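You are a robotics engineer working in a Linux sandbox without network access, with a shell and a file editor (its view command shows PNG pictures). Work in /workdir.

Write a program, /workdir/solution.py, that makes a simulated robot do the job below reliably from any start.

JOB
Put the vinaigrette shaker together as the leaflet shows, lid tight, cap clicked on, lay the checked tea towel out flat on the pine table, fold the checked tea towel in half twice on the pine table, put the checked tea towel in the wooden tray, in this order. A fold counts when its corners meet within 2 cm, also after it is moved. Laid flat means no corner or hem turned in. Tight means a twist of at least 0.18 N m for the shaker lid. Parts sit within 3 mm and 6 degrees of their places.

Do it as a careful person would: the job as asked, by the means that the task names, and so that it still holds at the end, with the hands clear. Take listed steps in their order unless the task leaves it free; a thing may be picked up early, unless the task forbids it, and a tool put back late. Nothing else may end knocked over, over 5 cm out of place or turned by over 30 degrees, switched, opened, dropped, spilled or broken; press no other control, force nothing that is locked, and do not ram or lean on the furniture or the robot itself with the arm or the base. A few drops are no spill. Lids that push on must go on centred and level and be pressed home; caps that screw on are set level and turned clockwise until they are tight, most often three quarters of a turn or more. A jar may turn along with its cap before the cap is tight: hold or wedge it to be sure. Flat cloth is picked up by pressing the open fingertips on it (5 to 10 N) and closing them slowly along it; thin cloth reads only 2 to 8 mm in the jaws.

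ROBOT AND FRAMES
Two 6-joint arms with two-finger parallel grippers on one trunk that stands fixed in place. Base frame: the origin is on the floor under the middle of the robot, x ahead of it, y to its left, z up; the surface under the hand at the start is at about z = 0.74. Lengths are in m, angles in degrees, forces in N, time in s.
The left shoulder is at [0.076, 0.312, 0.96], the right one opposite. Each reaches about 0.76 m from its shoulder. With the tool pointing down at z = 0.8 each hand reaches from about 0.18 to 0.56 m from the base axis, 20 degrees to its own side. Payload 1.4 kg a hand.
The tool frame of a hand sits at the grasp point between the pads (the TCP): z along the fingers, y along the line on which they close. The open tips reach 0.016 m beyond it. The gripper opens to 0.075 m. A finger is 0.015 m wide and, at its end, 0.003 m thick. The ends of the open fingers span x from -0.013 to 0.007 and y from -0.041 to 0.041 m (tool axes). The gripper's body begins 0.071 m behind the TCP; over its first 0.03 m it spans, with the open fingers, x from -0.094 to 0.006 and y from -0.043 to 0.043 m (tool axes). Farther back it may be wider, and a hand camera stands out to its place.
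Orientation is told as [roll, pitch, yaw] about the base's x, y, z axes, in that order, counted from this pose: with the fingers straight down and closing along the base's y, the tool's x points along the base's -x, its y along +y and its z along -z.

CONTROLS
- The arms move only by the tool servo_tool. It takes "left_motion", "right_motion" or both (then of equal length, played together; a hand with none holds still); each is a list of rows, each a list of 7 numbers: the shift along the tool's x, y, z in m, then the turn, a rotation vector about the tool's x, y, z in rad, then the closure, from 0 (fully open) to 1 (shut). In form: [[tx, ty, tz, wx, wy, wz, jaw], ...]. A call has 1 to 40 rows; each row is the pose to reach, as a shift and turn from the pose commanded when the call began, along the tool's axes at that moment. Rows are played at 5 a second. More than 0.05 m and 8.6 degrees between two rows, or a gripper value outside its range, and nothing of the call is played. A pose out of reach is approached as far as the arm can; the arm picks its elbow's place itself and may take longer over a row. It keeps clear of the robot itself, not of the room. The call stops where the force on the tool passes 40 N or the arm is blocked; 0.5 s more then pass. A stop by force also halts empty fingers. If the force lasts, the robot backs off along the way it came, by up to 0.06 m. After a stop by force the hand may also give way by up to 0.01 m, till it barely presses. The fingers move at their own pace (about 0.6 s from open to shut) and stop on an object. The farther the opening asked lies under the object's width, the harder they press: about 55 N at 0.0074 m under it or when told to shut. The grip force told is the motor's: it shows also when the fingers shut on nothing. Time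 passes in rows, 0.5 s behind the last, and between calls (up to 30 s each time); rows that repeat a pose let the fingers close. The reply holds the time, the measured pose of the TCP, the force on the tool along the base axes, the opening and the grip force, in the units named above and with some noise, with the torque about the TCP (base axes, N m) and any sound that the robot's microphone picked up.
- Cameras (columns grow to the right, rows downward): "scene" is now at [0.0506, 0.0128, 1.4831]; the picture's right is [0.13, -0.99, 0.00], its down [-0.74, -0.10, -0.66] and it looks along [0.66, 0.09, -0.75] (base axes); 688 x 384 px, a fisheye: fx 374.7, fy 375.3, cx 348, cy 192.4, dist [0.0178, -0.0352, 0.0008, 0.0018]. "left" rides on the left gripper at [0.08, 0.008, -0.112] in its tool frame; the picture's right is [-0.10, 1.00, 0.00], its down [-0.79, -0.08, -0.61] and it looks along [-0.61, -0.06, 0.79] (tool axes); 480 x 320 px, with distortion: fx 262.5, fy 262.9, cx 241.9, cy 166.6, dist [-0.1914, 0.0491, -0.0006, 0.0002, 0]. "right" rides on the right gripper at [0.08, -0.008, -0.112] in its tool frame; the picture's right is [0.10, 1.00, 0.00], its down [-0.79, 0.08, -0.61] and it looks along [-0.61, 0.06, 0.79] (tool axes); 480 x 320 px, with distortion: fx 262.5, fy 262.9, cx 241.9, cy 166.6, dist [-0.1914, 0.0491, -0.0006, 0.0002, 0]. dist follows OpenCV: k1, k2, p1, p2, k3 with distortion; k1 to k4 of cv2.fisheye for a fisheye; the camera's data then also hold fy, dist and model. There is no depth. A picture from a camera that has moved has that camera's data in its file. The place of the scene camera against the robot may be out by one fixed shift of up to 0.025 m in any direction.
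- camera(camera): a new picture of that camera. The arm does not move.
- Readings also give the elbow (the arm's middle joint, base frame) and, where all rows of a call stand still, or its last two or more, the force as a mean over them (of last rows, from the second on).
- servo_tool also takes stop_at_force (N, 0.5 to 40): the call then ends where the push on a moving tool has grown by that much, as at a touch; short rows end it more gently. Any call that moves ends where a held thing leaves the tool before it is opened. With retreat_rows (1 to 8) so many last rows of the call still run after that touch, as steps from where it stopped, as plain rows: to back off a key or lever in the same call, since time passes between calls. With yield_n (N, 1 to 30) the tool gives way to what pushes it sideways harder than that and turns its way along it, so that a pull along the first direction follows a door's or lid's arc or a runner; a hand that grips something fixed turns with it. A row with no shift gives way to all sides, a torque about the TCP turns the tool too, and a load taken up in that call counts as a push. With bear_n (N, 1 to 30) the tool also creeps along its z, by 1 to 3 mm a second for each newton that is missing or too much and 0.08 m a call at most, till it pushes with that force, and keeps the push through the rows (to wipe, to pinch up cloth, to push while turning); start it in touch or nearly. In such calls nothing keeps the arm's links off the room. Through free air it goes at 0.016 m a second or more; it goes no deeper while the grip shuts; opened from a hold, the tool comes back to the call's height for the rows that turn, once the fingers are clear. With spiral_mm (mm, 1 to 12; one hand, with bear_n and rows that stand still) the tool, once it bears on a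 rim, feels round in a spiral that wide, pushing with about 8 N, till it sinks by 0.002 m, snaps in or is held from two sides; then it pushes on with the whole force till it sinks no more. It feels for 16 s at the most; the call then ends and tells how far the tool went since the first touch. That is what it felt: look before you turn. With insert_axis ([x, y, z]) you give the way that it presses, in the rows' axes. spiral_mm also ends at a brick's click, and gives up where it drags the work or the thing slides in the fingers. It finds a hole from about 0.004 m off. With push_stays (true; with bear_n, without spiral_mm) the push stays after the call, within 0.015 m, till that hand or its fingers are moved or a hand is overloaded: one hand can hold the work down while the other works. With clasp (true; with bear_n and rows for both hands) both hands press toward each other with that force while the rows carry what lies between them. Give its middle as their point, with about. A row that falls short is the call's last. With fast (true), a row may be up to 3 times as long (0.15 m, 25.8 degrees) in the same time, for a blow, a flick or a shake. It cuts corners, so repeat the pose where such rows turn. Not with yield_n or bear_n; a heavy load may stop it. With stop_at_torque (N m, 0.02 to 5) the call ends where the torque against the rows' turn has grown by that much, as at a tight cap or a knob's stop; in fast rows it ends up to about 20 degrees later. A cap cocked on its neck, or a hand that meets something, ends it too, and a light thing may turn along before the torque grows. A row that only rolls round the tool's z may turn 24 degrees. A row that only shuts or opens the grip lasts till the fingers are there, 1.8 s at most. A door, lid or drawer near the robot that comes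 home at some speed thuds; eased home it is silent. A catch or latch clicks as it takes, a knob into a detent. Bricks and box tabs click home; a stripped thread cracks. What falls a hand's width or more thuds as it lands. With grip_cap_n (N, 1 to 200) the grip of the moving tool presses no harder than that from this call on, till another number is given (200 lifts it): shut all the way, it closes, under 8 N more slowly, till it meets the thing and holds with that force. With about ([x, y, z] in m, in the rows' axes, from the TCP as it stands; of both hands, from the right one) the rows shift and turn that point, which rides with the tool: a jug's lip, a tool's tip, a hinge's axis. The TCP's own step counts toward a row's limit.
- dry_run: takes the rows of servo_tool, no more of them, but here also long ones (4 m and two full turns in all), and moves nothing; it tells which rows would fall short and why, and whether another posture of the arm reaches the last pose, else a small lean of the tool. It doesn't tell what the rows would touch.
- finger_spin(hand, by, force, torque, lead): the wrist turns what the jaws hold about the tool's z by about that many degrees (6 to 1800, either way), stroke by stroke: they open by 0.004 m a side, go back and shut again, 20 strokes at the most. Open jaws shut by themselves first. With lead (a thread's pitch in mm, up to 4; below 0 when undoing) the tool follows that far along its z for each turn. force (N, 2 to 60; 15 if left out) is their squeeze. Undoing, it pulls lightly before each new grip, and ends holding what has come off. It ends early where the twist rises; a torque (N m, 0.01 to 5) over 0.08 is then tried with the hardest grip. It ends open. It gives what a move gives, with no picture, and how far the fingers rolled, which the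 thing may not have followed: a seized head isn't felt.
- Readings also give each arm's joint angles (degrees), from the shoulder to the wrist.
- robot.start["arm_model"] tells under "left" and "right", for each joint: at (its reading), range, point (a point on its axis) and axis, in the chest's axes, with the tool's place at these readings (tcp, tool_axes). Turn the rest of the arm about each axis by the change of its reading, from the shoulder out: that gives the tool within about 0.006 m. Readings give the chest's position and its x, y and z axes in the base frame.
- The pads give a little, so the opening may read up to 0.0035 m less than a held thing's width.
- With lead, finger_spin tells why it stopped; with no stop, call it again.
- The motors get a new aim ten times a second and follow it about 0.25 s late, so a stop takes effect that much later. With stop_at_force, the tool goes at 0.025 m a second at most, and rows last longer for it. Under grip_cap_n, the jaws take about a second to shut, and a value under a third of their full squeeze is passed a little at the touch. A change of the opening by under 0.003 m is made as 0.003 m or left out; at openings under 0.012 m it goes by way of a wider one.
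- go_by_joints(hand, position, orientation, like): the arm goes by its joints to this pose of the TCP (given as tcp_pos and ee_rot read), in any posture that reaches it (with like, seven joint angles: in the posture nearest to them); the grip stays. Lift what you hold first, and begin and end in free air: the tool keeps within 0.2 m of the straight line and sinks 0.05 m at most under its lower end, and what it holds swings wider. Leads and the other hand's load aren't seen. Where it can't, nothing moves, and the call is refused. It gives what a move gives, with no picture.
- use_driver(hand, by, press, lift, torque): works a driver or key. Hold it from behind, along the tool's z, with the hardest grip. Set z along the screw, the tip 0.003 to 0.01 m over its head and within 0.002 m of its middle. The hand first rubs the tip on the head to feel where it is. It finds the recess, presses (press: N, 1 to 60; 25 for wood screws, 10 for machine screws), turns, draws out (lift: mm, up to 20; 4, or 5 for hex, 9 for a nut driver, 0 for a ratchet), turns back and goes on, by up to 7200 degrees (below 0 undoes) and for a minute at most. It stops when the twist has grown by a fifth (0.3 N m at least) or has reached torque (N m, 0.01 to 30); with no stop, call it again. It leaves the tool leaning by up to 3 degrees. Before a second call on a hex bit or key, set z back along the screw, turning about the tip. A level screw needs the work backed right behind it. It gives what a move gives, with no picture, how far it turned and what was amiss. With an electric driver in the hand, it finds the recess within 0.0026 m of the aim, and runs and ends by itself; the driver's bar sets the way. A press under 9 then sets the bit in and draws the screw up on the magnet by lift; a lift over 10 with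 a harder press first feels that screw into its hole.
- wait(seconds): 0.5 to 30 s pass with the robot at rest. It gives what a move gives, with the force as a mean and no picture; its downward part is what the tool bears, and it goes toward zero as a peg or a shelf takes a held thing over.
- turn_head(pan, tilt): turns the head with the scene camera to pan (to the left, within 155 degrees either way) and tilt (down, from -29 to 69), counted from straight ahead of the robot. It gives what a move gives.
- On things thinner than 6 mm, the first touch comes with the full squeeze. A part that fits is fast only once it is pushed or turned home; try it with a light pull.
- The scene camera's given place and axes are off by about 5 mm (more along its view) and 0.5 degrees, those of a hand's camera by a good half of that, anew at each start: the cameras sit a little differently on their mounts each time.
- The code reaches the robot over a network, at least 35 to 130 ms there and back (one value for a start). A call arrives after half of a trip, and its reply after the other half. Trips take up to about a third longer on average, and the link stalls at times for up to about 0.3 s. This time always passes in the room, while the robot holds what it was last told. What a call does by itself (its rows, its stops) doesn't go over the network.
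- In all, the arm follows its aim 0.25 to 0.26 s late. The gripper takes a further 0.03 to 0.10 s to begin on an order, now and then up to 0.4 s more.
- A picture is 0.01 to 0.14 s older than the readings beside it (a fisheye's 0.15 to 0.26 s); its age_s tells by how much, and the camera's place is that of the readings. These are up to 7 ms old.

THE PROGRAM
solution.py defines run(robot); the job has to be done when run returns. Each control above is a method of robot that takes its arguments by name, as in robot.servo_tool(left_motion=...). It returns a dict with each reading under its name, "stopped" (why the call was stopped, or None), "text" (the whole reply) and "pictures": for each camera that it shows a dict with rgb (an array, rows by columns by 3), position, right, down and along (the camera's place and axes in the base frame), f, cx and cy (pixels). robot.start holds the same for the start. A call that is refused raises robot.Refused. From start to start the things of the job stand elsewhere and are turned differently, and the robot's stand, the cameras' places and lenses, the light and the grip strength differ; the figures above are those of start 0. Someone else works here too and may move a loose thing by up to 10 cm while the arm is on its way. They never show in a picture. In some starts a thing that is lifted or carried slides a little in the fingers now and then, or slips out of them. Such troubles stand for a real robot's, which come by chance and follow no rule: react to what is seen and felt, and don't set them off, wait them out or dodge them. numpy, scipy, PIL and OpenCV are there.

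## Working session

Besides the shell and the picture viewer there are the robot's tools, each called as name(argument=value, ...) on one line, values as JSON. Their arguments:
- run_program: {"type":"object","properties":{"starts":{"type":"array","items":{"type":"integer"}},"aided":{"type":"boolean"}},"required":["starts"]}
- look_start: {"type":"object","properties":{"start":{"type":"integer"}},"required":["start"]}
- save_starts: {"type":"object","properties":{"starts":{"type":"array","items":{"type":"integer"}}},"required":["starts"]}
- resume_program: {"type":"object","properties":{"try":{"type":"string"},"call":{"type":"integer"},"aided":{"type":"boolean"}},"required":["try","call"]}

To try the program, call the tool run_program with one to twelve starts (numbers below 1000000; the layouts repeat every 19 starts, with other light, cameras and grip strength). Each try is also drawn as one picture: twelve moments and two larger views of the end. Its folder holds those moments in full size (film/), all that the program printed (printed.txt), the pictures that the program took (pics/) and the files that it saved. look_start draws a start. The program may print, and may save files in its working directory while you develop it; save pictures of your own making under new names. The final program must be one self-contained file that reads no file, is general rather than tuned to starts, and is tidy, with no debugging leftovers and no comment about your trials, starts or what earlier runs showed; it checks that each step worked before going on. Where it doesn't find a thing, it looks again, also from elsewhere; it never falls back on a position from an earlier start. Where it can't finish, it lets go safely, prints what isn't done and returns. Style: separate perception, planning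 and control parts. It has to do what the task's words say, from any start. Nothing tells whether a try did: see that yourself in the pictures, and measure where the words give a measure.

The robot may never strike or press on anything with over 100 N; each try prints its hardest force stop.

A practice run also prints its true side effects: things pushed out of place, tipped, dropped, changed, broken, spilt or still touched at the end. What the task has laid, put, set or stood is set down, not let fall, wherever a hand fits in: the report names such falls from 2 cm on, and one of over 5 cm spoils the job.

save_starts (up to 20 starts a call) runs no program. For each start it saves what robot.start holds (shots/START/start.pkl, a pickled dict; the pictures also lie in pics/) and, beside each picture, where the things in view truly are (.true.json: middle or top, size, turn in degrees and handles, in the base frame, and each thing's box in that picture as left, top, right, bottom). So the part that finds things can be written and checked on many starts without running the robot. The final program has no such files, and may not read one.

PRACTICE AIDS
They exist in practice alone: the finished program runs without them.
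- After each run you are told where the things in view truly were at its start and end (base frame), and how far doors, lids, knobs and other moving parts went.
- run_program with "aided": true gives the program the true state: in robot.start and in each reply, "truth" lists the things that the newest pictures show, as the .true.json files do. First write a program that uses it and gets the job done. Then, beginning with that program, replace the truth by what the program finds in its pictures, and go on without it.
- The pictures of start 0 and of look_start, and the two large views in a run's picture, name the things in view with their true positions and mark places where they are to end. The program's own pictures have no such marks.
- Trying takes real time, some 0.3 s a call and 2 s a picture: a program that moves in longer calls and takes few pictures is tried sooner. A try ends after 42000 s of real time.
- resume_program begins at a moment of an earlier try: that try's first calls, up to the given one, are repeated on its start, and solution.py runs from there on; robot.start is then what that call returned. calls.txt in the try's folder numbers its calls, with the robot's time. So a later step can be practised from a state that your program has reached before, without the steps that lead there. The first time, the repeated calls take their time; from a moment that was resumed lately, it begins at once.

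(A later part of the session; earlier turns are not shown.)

```bash
cd /workdir/dev; cat src/62_folds.py src/64_stow.py src/70_run.py
```

```text
class FirstFold(ClothHandler):
    """Halves the towel by lifting it along its middle, so that both halves hang, and laying it down again."""

    PULL, GAP, SLANT = 2.5, 0.043, -6

    def take_middle(self, sheet, arm):
        """Pinches the middle of a long hem, and again if that leaves one half of it longer."""
        aside = 0
        for leeway in (0.007, 0.008, 0.012):
            inwards, sags = self.press_ridges(sheet, {arm: Ridge(vec(-arm.side * sheet.size[0] / 2, aside), 90 - 90 * arm.side)}, self.GAP)
            pressing = {arm: arm.target.raised(-0.004)}
            self.pinch(inwards, sags)
            imbalance = sheet.imbalance(self.glance(arm, fingertips(arm)), fingertips(arm))
            trace("balance", arm.name, mm(imbalance), arm.opening, level=0)  #DBG
            if abs(imbalance) < leeway and arm.opening < 0.006:
                return
            self.press(pressing, 7)
            self.smooth_out({arm: arm.target}, self.GAP)
            aside += 0.3 * imbalance
        raise Trouble("the towel is not to be taken at its middle")

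    def lift(self, height):
        starts = {arm: station_of(arm) for arm in self.rig.arms}
        across = unit(at_height(starts[self.rig.left].point - starts[self.rig.right].point, 0))
        for level, pace in ((0.03, 0.008), (height, 0.02)):
            self.carry({arm: [replace(start, point=at_height(start.point, TABLE + level + self.grips[arm].sag))]
                        for arm, start in starts.items()}, pace, hold=0, push={arm: across * arm.side * self.PULL for arm in starts})

    def lay(self, span, drop):
        """Lays both hanging halves out sideways. The fingers point back at them, which makes up for the bend that the layers go through."""
        crease, along = plan_crease(self.layout, self.folding.sense), self.folding.way(self.SLANT, 90)
        stations = laying(drop, 0.09, 0.015)
        outward = {arm: -arm.side * heading(self.SLANT) for arm in self.rig.arms}
        leans = {self.rig.left: -40 * along, self.rig.right: 12 * heading(self.SLANT) - 25 * along}
        ways = {arm: [self.grips[arm].station(crease + way * span / 2 + along * ahead + UP * height, bearing(-way), leans[arm])
                      for ahead, height in stations] for arm, way in outward.items()}
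        push = {arm: way * self.PULL for arm, way in outward.items()}
        self.carry({arm: way[:1] for arm, way in ways.items()}, 0.02, hold=5, push=push)
        spy("hanging")  #DBG
        self.carry({arm: way[1:] for arm, way in ways.items()}, 0.012, push=push)
        spy("down"); trace("lay1", fold_truth(0, True))  #DBG

    def leave_crease(self):
        """Lets go of the crease and wipes it over."""
        arms, wipe = self.rig.arms, self.folding.way(self.SLANT, 90) * 0.05
        self.rig.relax(*arms)
        self.grips.clear()
        self.work_jaws({arm: arm.target for arm in arms}, 0.02, rows=4)
        self.carry({arm: [replace(station_of(arm), point=station_of(arm).point + wipe)] for arm in arms}, 0.012)
        self.release(*arms, gap=0.02)
        park(self.rig)

    def fold(self, sheet):
        """Folds the flat sheet and returns the halved one."""
        for arm in self.rig.arms:
            self.take_middle(sheet, arm)
        span, drop = norm((fingertips(self.rig.left) - fingertips(self.rig.right))[:2]), sheet.half(1) - 0.022
        self.lift(drop + 0.045)
        self.lay(span, drop)
        self.leave_crease()
        return self.checked(0, HALVED, "the corners of the first fold do not meet")


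class SecondFold(ClothHandler):
    """Halves the towel again: hangs it by its near end, lays the far end down and brings the held end over it.

    A pinch from above would shift the two loose layers against each other, so the hand on their side, the `scooper`,
    takes them by their faces. The `pincher` takes the end of the first crease.
    """

    RUCK, BITE, FLAP, NEAREST = 0.115, 0.01, 0.02, 0.24
    GATHERS, SCOOP_GAP = (0.02, 0.016, 0.016), 0.034
    PINCH_GAP, PINCHED, PINCH_INSET = 0.04, 0.044, 0.014
    PULL, TILT, RISE, DRAG, SETTLING = 2, 0.013, 0.018, 0.007, vec(0.002, 0.001)

    def __init__(self, rig, layout, parts, folding):
        super().__init__(rig, layout, parts, folding)
        self.pincher, self.scooper = rig.arms[::folding.sense]
        self.spots, self.tilt = {}, self.TILT

    def raise_ruck(self, sheet, gather):
        """Gathers a ruck across the sheet, near its end and with room beside it. Returns the place of its mouth, if it opens."""
        arm, sense, (along, across, _) = self.scooper, self.folding.sense, self.folding.axes(sheet.yaw).T
        ahead, aside = self.RUCK - sheet.size[0] / 2, sense * sheet.size[1] / 2
        self.press_ridges(sheet, {arm: Ridge(vec(ahead, -aside), 90 * sense, 0.025, 13, 6),
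                                  self.pincher: Ridge(vec(ahead, aside), -90 * sense, 0.016, 10)}, 0.074)
        loose, creased = (sheet.corner(-1, side).tip for side in (-sense, sense))
        shift = vec(np.clip(0.23 - min(loose[0], creased[0]), 0.006, 0.03),
                    sense * max(sense * (hems_limit(self.layout, sense) - loose[1]), 0), 0)
        self.work_jaws({each: each.target.shifted(shift) for each in self.rig.arms}, 0.074 - gather, rows=4 + round(norm(shift) / 0.008))
        guess = at_height(fingertips(arm) - across * 0.025, TABLE)
        self.rig.straight({arm: arm.pose.raised(0.008)}, pace=0.006, hold=0)
        self.rig.straight({arm: arm.target.shifted(UP * 0.028 - across * 0.02)}, pace=0.012, hold=3, gap=WIDEST)
        return find_mouth(self.rig.look(arm), guess, along, across)

    def flap(self, yaw):
        """How far the corner that the scooper has reached under stands out from its fingertips: along the hems and across."""
        tips = fingertips(self.scooper)
        cloth = self.glance(self.scooper, tips)
        corner = cloth.tip_toward(self.folding.way(yaw, 205), tips, 0.1)
        if corner is None:
            raise Trouble("the towel is not where it was")
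        trace("flap", mm(cloth.raised(corner.tip, tips[2] - 0.004) - tips), near_truth(tips, 0.1))  #DBG
        return (tips - cloth.raised(corner.tip, tips[2] - 0.004)) @ self.folding.axes(yaw)[:, :2]

    def reach_under(self, mouth, yaw):
        """Slides a fingertip over the table into the ruck, aslant so that it does not dig in. Returns how high the table read."""
        arm, (along, across, _) = self.scooper, self.folding.axes(yaw).T
        start = scooping(mouth + along * 0.006 - across * 0.012, yaw, self.SCOOP_GAP, self.folding.sense)
        self.rig.straight({arm: start.shifted(UP * 0.03 - across * 0.01)}, hold=0)
        sag = self.press_on({arm: start}, self.SCOOP_GAP, 4.5, 0.003)[arm]
        astray = (arm.pose.p - start.p) @ along
        trace("landed", mm(arm.pose.p - start.p), arm.force)  #DBG
        spy("mouth", arm)  #DBG
        way = self.folding.way(yaw, 118 + np.clip(astray / 0.0003, -12, 18))
        for step, push in ((0, 0.8 * way - 2 * UP), (0.027, 1.5 * (way - UP))):
            self.rig.straight({arm: arm.pose.shifted(way * step / (way @ across))}, pace=0.005, least=2, push={arm: push},
                              free=False, stop_at_force=15)
            trace("skim", mm(arm.pose.p - start.p), arm.force)  #DBG
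        spy("in", arm)  #DBG
        return sag

    def run_to_corners(self, mouth, sag, yaw):
        """Runs the finger along under the hems to their corners, and shuts the hand."""
        arm, sense, axes = self.scooper, self.folding.sense, self.folding.axes(yaw)
        places = mouth + UP * sag + np.array([(-0.016, 0.021, 0.002), (0.045 - self.RUCK, 0.023, 0.005)]) @ axes.T
        self.rig.straight({arm: scooping(places[0], yaw, self.SCOOP_GAP, sense)}, pace=0.005, hold=0, free=False)
        self.rig.straight({arm: scooping(places[1], yaw, 0.018, sense)}, pace=0.005, gap=0.018, hold=3)
        for _ in range(3):
            if (rest := min(self.flap(yaw)[0] - self.FLAP, arm.target.p[0] - self.NEAREST)) < 0.005:
                break
            self.rig.straight({arm: arm.target.shifted(axes @ (-1, 0.1, 0) * min(rest, 0.025))}, pace=0.005, hold=3)
        self.work_jaws({arm: arm.target.shifted(-sense * arm.target.R[:, 1] * 0.004)}, 0, rows=4)
        self.grips[arm] = Grip(station_of(arm), yaw, sag)

    def holds_both(self, yaw):
        """Lifts the corners a little, and tells whether no layer stays behind on the table."""
        arm, pose = self.scooper, self.scooper.target
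        self.rig.straight({arm: pose.shifted(self.folding.axes(yaw) @ (0.015, 0.01, 0.04))}, pace=0.01, hold=3)
        behind = self.flap(yaw)[1]
        trace("both?", mm(behind), arm.opening, mm(np.sort(C()[:, 2] - TABLE)))  #DBG
        self.rig.straight({arm: pose}, pace=0.01)
        return behind < 0.028

    def slip_out(self, yaw):
        arm = self.scooper
        self.grips.pop(arm, None)
        self.work_jaws({arm: arm.target.raised(0.003)}, 0.014, rows=3)
        self.rig.straight({arm: arm.target.shifted(self.folding.axes(yaw) @ (0, -0.04, 0.009))}, pace=0.006, hold=0)

    def pinch_crease(self, corner, yaw, deeper=0.0):
        """Takes the near end of the first crease; after a miss, farther in. Returns by how much."""
        arm, inside = self.pincher, self.folding.axes(yaw) @ (self.PINCHED - self.PINCH_GAP / 2 + deeper, -self.PINCH_INSET, 0)
        pose = plan_ridge(arm, corner + inside, yaw - 90 * self.folding.sense, self.room, self.PINCH_GAP, 10, 22)
        if pose is None:
            raise Trouble("the towel's edge is out of reach")
        self.rig.straight({arm: overhead(arm, pose, pose.p[2] + 0.065)}, hold=3, gap=WIDEST)
        seen = self.glance(arm, corner).corner_toward(self.folding.way(yaw, 135), corner, 0.06)
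        if seen is None:
            raise Trouble("the towel is not where it was")
        sags = self.press_on({arm: pose.shifted(seen.tip - corner)}, self.PINCH_GAP, 10)
        self.level([arm], self.PINCH_GAP)
        try:
            self.pinch({arm: yaw}, sags)
        except Dropped:
            if deeper > 0.01 or self.scooper.opening < self.EMPTY:
                raise
            del self.grips[arm]
            self.rig.straight({arm: arm.target.raised(0.025)}, pace=0.012, hold=0)
            return self.pinch_crease(seen.tip, yaw, deeper + 0.006)
        return deeper

    def sweep(self, corner, yaw, way, pace, hold=3):
        """Takes the held edge along a way of (distance from a corner, height, slope at which the cloth leaves it).

        While the cloth hangs, the pincher is higher by the `tilt`, which sets the slant of the crease.
        If the edge turns out too taut, that hand keeps closer from then on.
        """
        (along, across, _), leftward = self.folding.axes(yaw).T, heading(yaw + 90)
        ways = {arm: [] for arm in self.rig.arms}
        for (ahead, height, slope), arm in itertools.product(way, ways):
            inward = rotation(leftward * slope) @ along
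            point = corner + along * ahead + UP * height + inward * self.spots[arm][0] + across * self.spots[arm][1]
            station = self.grips[arm].station(point + UP * self.tilt * slope / 90 * (arm is self.pincher), yaw)
            hanging = Station(station.point, yaw - 90 * self.folding.sense, self.folding.way(yaw, 85) * 70)
            ways[arm].append(station.toward(hanging, slope / 90 * (arm is self.scooper)))
        self.carry(ways, pace, hold=hold, push={arm: leftward * arm.side * self.PULL for arm in ways})
        tension = (self.scooper.force - self.pincher.force) @ across / 2
        self.spots[self.pincher] -= vec(0, np.clip(0.005 * (tension - self.PULL - 1), 0, 0.015))
        trace("tension", round(tension, 1), mm(self.spots[self.pincher]), mm((fingertips(self.pincher) - fingertips(self.scooper)) @ across))  #DBG

    def lay_lower_half(self, rise):
        """Hangs the towel and lays its far end out. Returns the corner of its loose hems and the bearing of these."""
        sense = self.folding.sense
        place = plan_corners(self.layout, sense)
        for _ in range(3):
            self.sweep(place, 0, [(-0.04, 0.385, 90)], 0.025, hold=5)
            spy("hanging"); trace("hangs", *uv(0))  #DBG
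            self.sweep(place, 0, laying_half(rise), 0.016)
            cloth = self.survey()
            ends = [cloth.corner_toward(heading(sense * way)) for way in (135, -135)]
            trace("lower", [(e.sound, round(e.angle), mm(e.tip - place), near_truth(e.tip)) for e in ends if e])  #DBG
            if all(end and end.sound for end in ends) and abs(norm(ends[0].tip - ends[1].tip) - USUAL_TOWEL[1] / 2) < 0.02:
                return ends[1].tip, bearing(ends[0].tip - ends[1].tip) - 90 * sense
        raise Untidy("the towel's far end does not lie down flat")

    def lay_upper_half(self, corner, yaw, rise):
        """Lays the held end on the other. Returns the two lower corners, and how far the held ones are from where they should be."""
        arm, axes, way = self.scooper, self.folding.axes(yaw), folding_over(rise, self.SETTLING[0] - self.DRAG)
        for leeway in (0.004, 0.008, math.inf):
            self.sweep(corner, yaw, way, 0.012)
            held = fingertips(arm) - axes @ vec(self.spots[arm], 0)
            lower = self.glance(arm, held).step(held, yaw, self.folding.sense)
            miss = ((held - lower.mean(0)) @ axes)[:2] - self.SETTLING
            trace("over", terse(mm((rise, self.tilt)), mm(miss), mm((lower[1] - lower[0]) @ axes)[:2], "drag", mm((lower.mean(0) - corner) @ axes)[:2]), fold_truth(yaw), level=0); keep("over", held, yaw)  #DBG
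            if abs(miss[0]) < leeway:
                break
            corner, way = corner - axes[:, 0] * np.clip(miss[0], -0.018, 0.018), way[-2:]
        return lower, miss

    def double_over(self, corner, yaw):
        """Folds the held towel, and again with the crease elsewhere if the corners miss. Returns the lower ones and their hems' bearing."""
        rise, self.tilt = self.RISE, self.TILT
        for leeway in (0.011, 0.013, 0.016, math.inf):
            self.sweep(corner, yaw, [(0, 0.06, 25), (0.04, 0.16, 90), (0.04, 0.27, 90)], 0.02, hold=0)
            corner, yaw = self.lay_lower_half(rise)
            lower, miss = self.lay_upper_half(corner, yaw, rise)
            if norm(self.folding.axes(yaw) @ vec(miss, 0) + lower.mean(0) - lower).max() < leeway:
                break
            rise, self.tilt = rise + np.clip(0.7 * miss[0], -0.012, 0.016), self.tilt + np.clip(0.6 * miss[1], -0.008, 0.008)
        return lower, yaw

    def leave_end(self, yaw):
        """The scooper slips out sideways, and the pincher opens toward the edge, so that its ridge unfolds."""
        self.rig.relax(*self.rig.arms)
        self.grips.clear()
        self.slip_out(yaw)
        self.work_jaws({self.pincher: self.pincher.target.shifted(-heading(yaw) * self.PINCH_GAP / 2)}, self.PINCH_GAP, rows=6)
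        self.release(*self.rig.arms, gap=self.PINCH_GAP)
        park(self.rig)

    def take_corners(self, sheet, mouth):
        """Scoops up the two near corners, by way of a ruck's mouth. Tells whether the hand has both."""
        self.run_to_corners(mouth, self.reach_under(mouth, sheet.yaw), sheet.yaw)
        self.rig.relax(self.pincher)
        self.rig.straight({self.pincher: self.pincher.target.raised(0.04)}, pace=0.012, hold=0)
        if self.scooper.opening > self.EMPTY:
            self.spots = {self.scooper: (self.flap(sheet.yaw)[0], self.BITE),
                          self.pincher: vec(self.PINCHED, 2 * sheet.half(1) - self.PINCH_INSET)}
            if self.holds_both(sheet.yaw):
                return True
        self.slip_out(sheet.yaw)
        return False

    def take_end(self, sheet):
        """Takes the near end with both hands. Returns the place of its loose corners and the bearing of their hems."""
        arm = self.pincher
        for gather in self.GATHERS:
            mouth, axes = self.raise_ruck(sheet, gather), self.folding.axes(sheet.yaw)
            if mouth is not None and self.take_corners(sheet, mouth):
                corner = at_height(fingertips(arm), TABLE) + axes @ vec(0.015 - self.RUCK, 0.016, 0)
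                self.spots[arm][0] += self.pinch_crease(corner, sheet.yaw)
                mark(f"held{ncall()}", self); keep("spots", list(self.spots.values()), sheet.yaw)  #DBG
                return at_height(fingertips(arm), TABLE) - axes @ vec(self.PINCH_GAP / 2, self.spots[arm][1], 0), sheet.yaw
            trace("TROUBLE not both", mouth is None, level=0)  #DBG
            self.rig.relax(arm)
            self.release(*self.rig.arms, gap=WIDEST)
            park(self.rig)
            sheet = self.checked(0, HALVED, "the first fold has come apart")
        raise Untidy("the towel's corners are not to be taken together")

    def fold(self, sheet):
        """Folds the halved sheet and returns the quartered one, with its axis running from the corners to the new crease."""
        lower, yaw = self.double_over(*self.take_end(sheet))
        self.leave_end(yaw)
        sheet = self.checked(yaw, QUARTERED, "the second fold is askew")
        self.check_corners(sheet, "the corners of the second fold do not meet", lower)
        return sheet


class Slider(ClothHandler):
    """Slides flat things over the table."""

    def slide(self, start, goal, thickness=0.0):
        """Presses on a flat thing and slides it from one Slab to another. The hand aims beyond that, as it trails under the friction."""
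        goal = replace(goal, centre=goal.centre + 0.009 * unit(goal.centre - start.centre))
        arm, poses = plan_slide(self.rig.arms, start, goal, thickness, self.room)
        self.rig.follow({arm: [overhead(arm, poses[0]), poses[0].raised(0.025)]}, gap=0.008)
        self.press({arm: poses[0]}, 8)
        for first in (1, 3, 5):
            push = arm.load + UP * np.clip(0.6 * (arm.force[2] - 7), -3, 3)
            self.rig.follow({arm: [pose.raised(0.004) for pose in poses[first:first + 2]]}, pace=0.012, push={arm: push}, free=False)
            trace("slid", arm.force, mm(arm.pose.p - arm.target.p)); spy("sliding"); trace("sl", fold_truth(start.yaw + wrap(goal.yaw - start.yaw) * (first + 1) / 6))  #DBG
        self.rig.relax(arm)
        self.release(arm, gap=0.008)
        park(self.rig, arm)

    def move_board(self, goal, within):
        """Slides the board till it lies within so much of a Slab."""
        for last in (False, False, False, True):
            board = find_board(self.rig.look())
            if board is None:
                raise Trouble("the board is not to be seen")
            self.layout.arrange(board, self.layout.tray)
            turn = wrap(goal.yaw - board.yaw, 180)
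            trace("board", mm(board.centre - goal.centre), round(turn), level=0)  #DBG
            if norm(board.centre - goal.centre) < within and abs(turn) < 15:
                return
            if last:
                raise Trouble("the board does not slide into place")
            self.slide(board, replace(goal, yaw=board.yaw + turn), BOARD_HEIGHT)


class Stower(Slider):
    """Moves the folded towel into the tray without letting it hang. The sheet's axis runs from its corners to its crease."""

    ROOM, NEAREST, BITE, LIFT = 0.12, 0.295, 0.02, 0.05

    @staticmethod
    def scoop(sheet):
        """The pose from which a finger slides under the middle of the crease."""
        return scooping(sheet.at(sheet.size[0] / 2 - 0.01, 0) + heading(sheet.yaw + 25) * 0.025, sheet.yaw + 90, 0.04)

    def square_up(self, sheet):
        """Brings the towel to lie beside the tray, with its crease toward it. It is turned on a wide arc, so that it is never pushed."""
        self.layout.follow_tray(self.rig.look())
        right, tray = self.rig.right, self.layout.tray
        for room in self.ROOM + np.arange(0, 0.06, 0.01):
            x, y, _ = tray.at(0, TRAY_SIZE[1] / 2 + room + sheet.half(0))
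            place = Slab(vec(max(x, self.NEAREST), y), tray.yaw - 90, QUARTERED)
            if right.margin(self.scoop(place)) > 22:
                break
        for leeway in (1, 1, 1, 1.3, 1.6, 2):
            now, reached = Slab(sheet.at(0, 0)[:2], sheet.yaw, QUARTERED), right.margin(self.scoop(sheet)) > 7
            trace("square", mm(now.centre - place.centre), round(place.yaw - now.yaw), fold_truth(sheet.yaw))  #DBG
            if max(abs(place.yaw - now.yaw) / 9, norm(place.centre - now.centre) / 0.022) < leeway and reached:
                return sheet
            self.slide(now, replace(place, centre=vec(self.NEAREST, y)) if abs(place.yaw - now.yaw) > 55 else place)
            sheet = self.measure(0.25 * now.yaw + 0.75 * place.yaw)
        raise Trouble("the folded towel does not slide into place")

    def take_crease(self, sheet):
        """Slides a finger under the middle of the crease and shuts the hand. Tells whether it holds all four layers."""
        right, way, start = self.rig.right, heading(sheet.yaw + 205), self.scoop(sheet)
        self.rig.travel(right, start.raised(0.04), hold=0)
        sag = self.press_on({right: start}, 0.04, 4.5, 0.005)[right]
        spy("edge", right)  #DBG
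        for step, push in ((0, 0.8 * way - 2 * UP), (0.03, 1.5 * (way - UP))):
            self.rig.straight({right: right.pose.shifted(way * step)}, pace=0.005, least=2, push={right: push}, free=False, stop_at_force=15)
        spy("under", right); trace("under", mm((start.p - right.pose.p) @ heading(sheet.yaw) - 0.013), fold_truth(sheet.yaw), mm(C().mean(0)))  #DBG
        self.rig.straight({right: right.pose.raised(0.003)}, least=2, free=False)
        self.work_jaws({right: right.target.shifted(-right.target.R[:, 1] * 0.01)}, 0, rows=4)
        self.grips[right] = Grip(station_of(right), sheet.yaw + 180, sag)
        spy("shut", right); trace("shut", right.opening, fold_truth(sheet.yaw), level=0)  #DBG
        return right.opening > 0.002

    def leave_crease(self):
        right = self.rig.right
        self.grips.clear()
        self.work_jaws({right: right.target}, 0.022, rows=4)
        self.rig.straight({right: reachable(right, right.target.backed(0.035))}, pace=0.006, hold=0)
        self.release(right, gap=0.022)
        park(self.rig, right)

    def draw_in(self):
        """Draws the towel low over the tray's wall."""
        right, tray, wall = self.rig.right, self.layout.tray, TRAY_SIZE[1] / 2
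        way = [(wall + self.ROOM - 0.01, 0.028), (wall + 0.07, self.LIFT), (wall, self.LIFT), (0.05, self.LIFT), (0, 0.9 * self.LIFT),
               (self.BITE + 0.026 - wall, 0.03)]
        self.carry({right: [self.grips[right].station(tray.at(0.005, across, TABLE + height), tray.yaw + 90, heading(tray.yaw - 90) * 10)
                            for across, height in way]}, 0.01)

    def stow(self, sheet):
        for _ in range(3):
            sheet = self.square_up(sheet)
            mark(f"turned{ncall()}", self)  #DBG
            if self.take_crease(sheet):
                break
            self.leave_crease()
            sheet = Sheet(self.survey(), sheet.yaw)
        else:
            raise Trouble("the folded towel is not to be taken by its crease")
        self.draw_in()
        self.leave_crease()
        sheet = self.checked(self.layout.tray.yaw - 90, QUARTERED, "the folds have come apart on the way into the tray")
        outline = np.array([sheet.cloth.raised(vec(point, TABLE), TABLE + TRAY_HEIGHT) for point in sheet.cloth.contour])
        trace("in tray", mm(self.layout.tray.distance(outline).max()), level=0)  #DBG
        if self.layout.tray.distance(outline).max() > 0.008:
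            raise Untidy("the towel hangs over the tray's wall")
        self.check_corners(sheet, "the corners have parted on the way into the tray")


def repeated(rig, step, recover, tries):
    """Does a step, and after a setback recovers and begins it again."""
    while tries and rig.has_time(-700):
        try:
            return step()
        except SETBACKS as trouble:
            report(trouble)
            recover()
            tries -= 1
    raise GaveUp("a step keeps failing")


def towel_stages(rig, layout, parts):
    """Lays out, folds and stows the towel, all over again if a fold turns out untidy."""
    slider, aside = Slider(rig, layout, parts.values()), plan_clearing(layout, layout.board, parts[SHAKER])
    for attempt in itertools.count():
        yield STAGES[1]
        with contextlib.suppress(GaveUp):
            repeated(rig, lambda: slider.move_board(aside, 0.04 if attempt else 0.015), slider.free_hands, 1)
        sheet = Spreader(rig, layout, parts.values()).spread(anew=attempt > 0)
        first, second, stower = (kind(rig, layout, parts.values(), sheet.folding()) for kind in (FirstFold, SecondFold, Stower))
        set_layers()  #DBG
        trace("flat", round(rig.time), first.folding.sense, LAYERS[0], terse(mm(C()[:, 2] - TABLE), *sides()[1:8:2]), level=0)  #DBG
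        with contextlib.suppress(*SETBACKS):
            yield STAGES[2]
            sheet = second.persist(second.fold, first.persist(first.fold, sheet, OPEN), HALVED)
            yield STAGES[3]
            stower.persist(stower.stow, sheet, QUARTERED)
            break


def stages(rig):
    """Does the job, and yields the name of each stage as it is begun."""
    yield STAGES[0]
    layout, views = repeated(rig, lambda: calibrate(rig), lambda: withdraw(rig), 3)
    shaker = ShakerJob(rig, layout, views)
    PARTS[0] = shaker.parts  #DBG
    for step in shaker.steps():
        checkpoint(step.__name__, rig, (layout, shaker.parts))  #DBG
        repeated(rig, step, shaker.free_hands, 12)
    withdraw(rig)
    rig.look(); trace("shaker", round(rig.time), truths("lid", "cap"), level=0); shaker.parts.setdefault(SHAKER, standing(SHAKER, vec(0.4, 0.6, TABLE)))  #DBG
    slider, home = Slider(rig, layout, shaker.parts.values()), layout.board
    yield from towel_stages(rig, layout, shaker.parts)
    yield STAGES[4]
    repeated(rig, lambda: slider.move_board(home, 0.02), slider.free_hands, 3)


STAGES = ("put the shaker together", "lay the towel out flat", "fold the towel twice", "put the towel in the tray",
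          "slide the board back to its place")


def run(robot):
    rig, stage = Rig(robot), STAGES[0]
    try:
        for stage in stages(rig):
            print(f"Next: {stage}.")
    except GaveUp as reason:
        print(f"Stopped, as {reason}. Not done: {'; '.join(STAGES[STAGES.index(stage):])}.")
    else:
        print("The job is done.")
    finally:
        withdraw(rig)
```

```bash
cd /workdir/dev; sed -i 's/lambda v,guess,y:guess/lambda v,guess,y,z:guess/' g6.py; timeout 250 python3 g6.py z6.py 2>&1 | tail -14 | cut -c1-200; python3 build.py z6.py
```

```text
[0] over [18 13] [-9 -3] [-3 3] drag [0 2] [[4 9] [-351 10] [-350 12]] z [4 1 1 3] max 355
[0] over [18 13] [0 -3] [-2 2] drag [-9 2] [[4 9] [-351 10] [-350 12]] z [4 1 1 3] max 355
[0] checked 0 [[361 358] [248 249]] 5 -6 [[4 9] [-351 2] [-350 4]] z [4 1 1 3] max 355
the second fold is askew 399
[0] corners [[0 -5] [-9 5] [-16 20] [-8 -7]] 29
x
136_start190 [ 0.222 -0.377  0.74 ] [ 0.236 -0.356  0.818] 45 [-18. -18.   0.] [0.   0.   0.21]
136_start190 [ 0.32  -0.179  0.74 ] [ 0.341 -0.193  0.818] -45 [-18.  18.   0.] [0.   0.   0.21]
136_start192 [ 0.208 -0.256  0.74 ] [ 0.228 -0.239  0.815] 30 [-23. -13.   0.] [0.   0.   0.21]
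136_start192 [ 0.32  -0.055  0.74 ] [ 0.342 -0.07   0.815] -45 [-18.  18.   0.] [0.   0.   0.21]
136_start204 [ 0.197 -0.419  0.74 ] [ 0.22  -0.406  0.812] 15 [-25.  -7.   0.] [0.   0.   0.21]
136_start204 [ 0.32 -0.22  0.74] [ 0.343 -0.233  0.812] -45 [-18.  18.   0.] [0.   0.   0.21]
136_start203 [ 0.189 -0.312  0.74 ] [ 0.217 -0.305  0.813] 0 [-26.   0.   0.] [0.   0.   0.21]
136_start203 [ 0.32  -0.066  0.74 ] [ 0.345 -0.081  0.813] -45 [-18.  18.   0.] [0.   0.   0.21]
```

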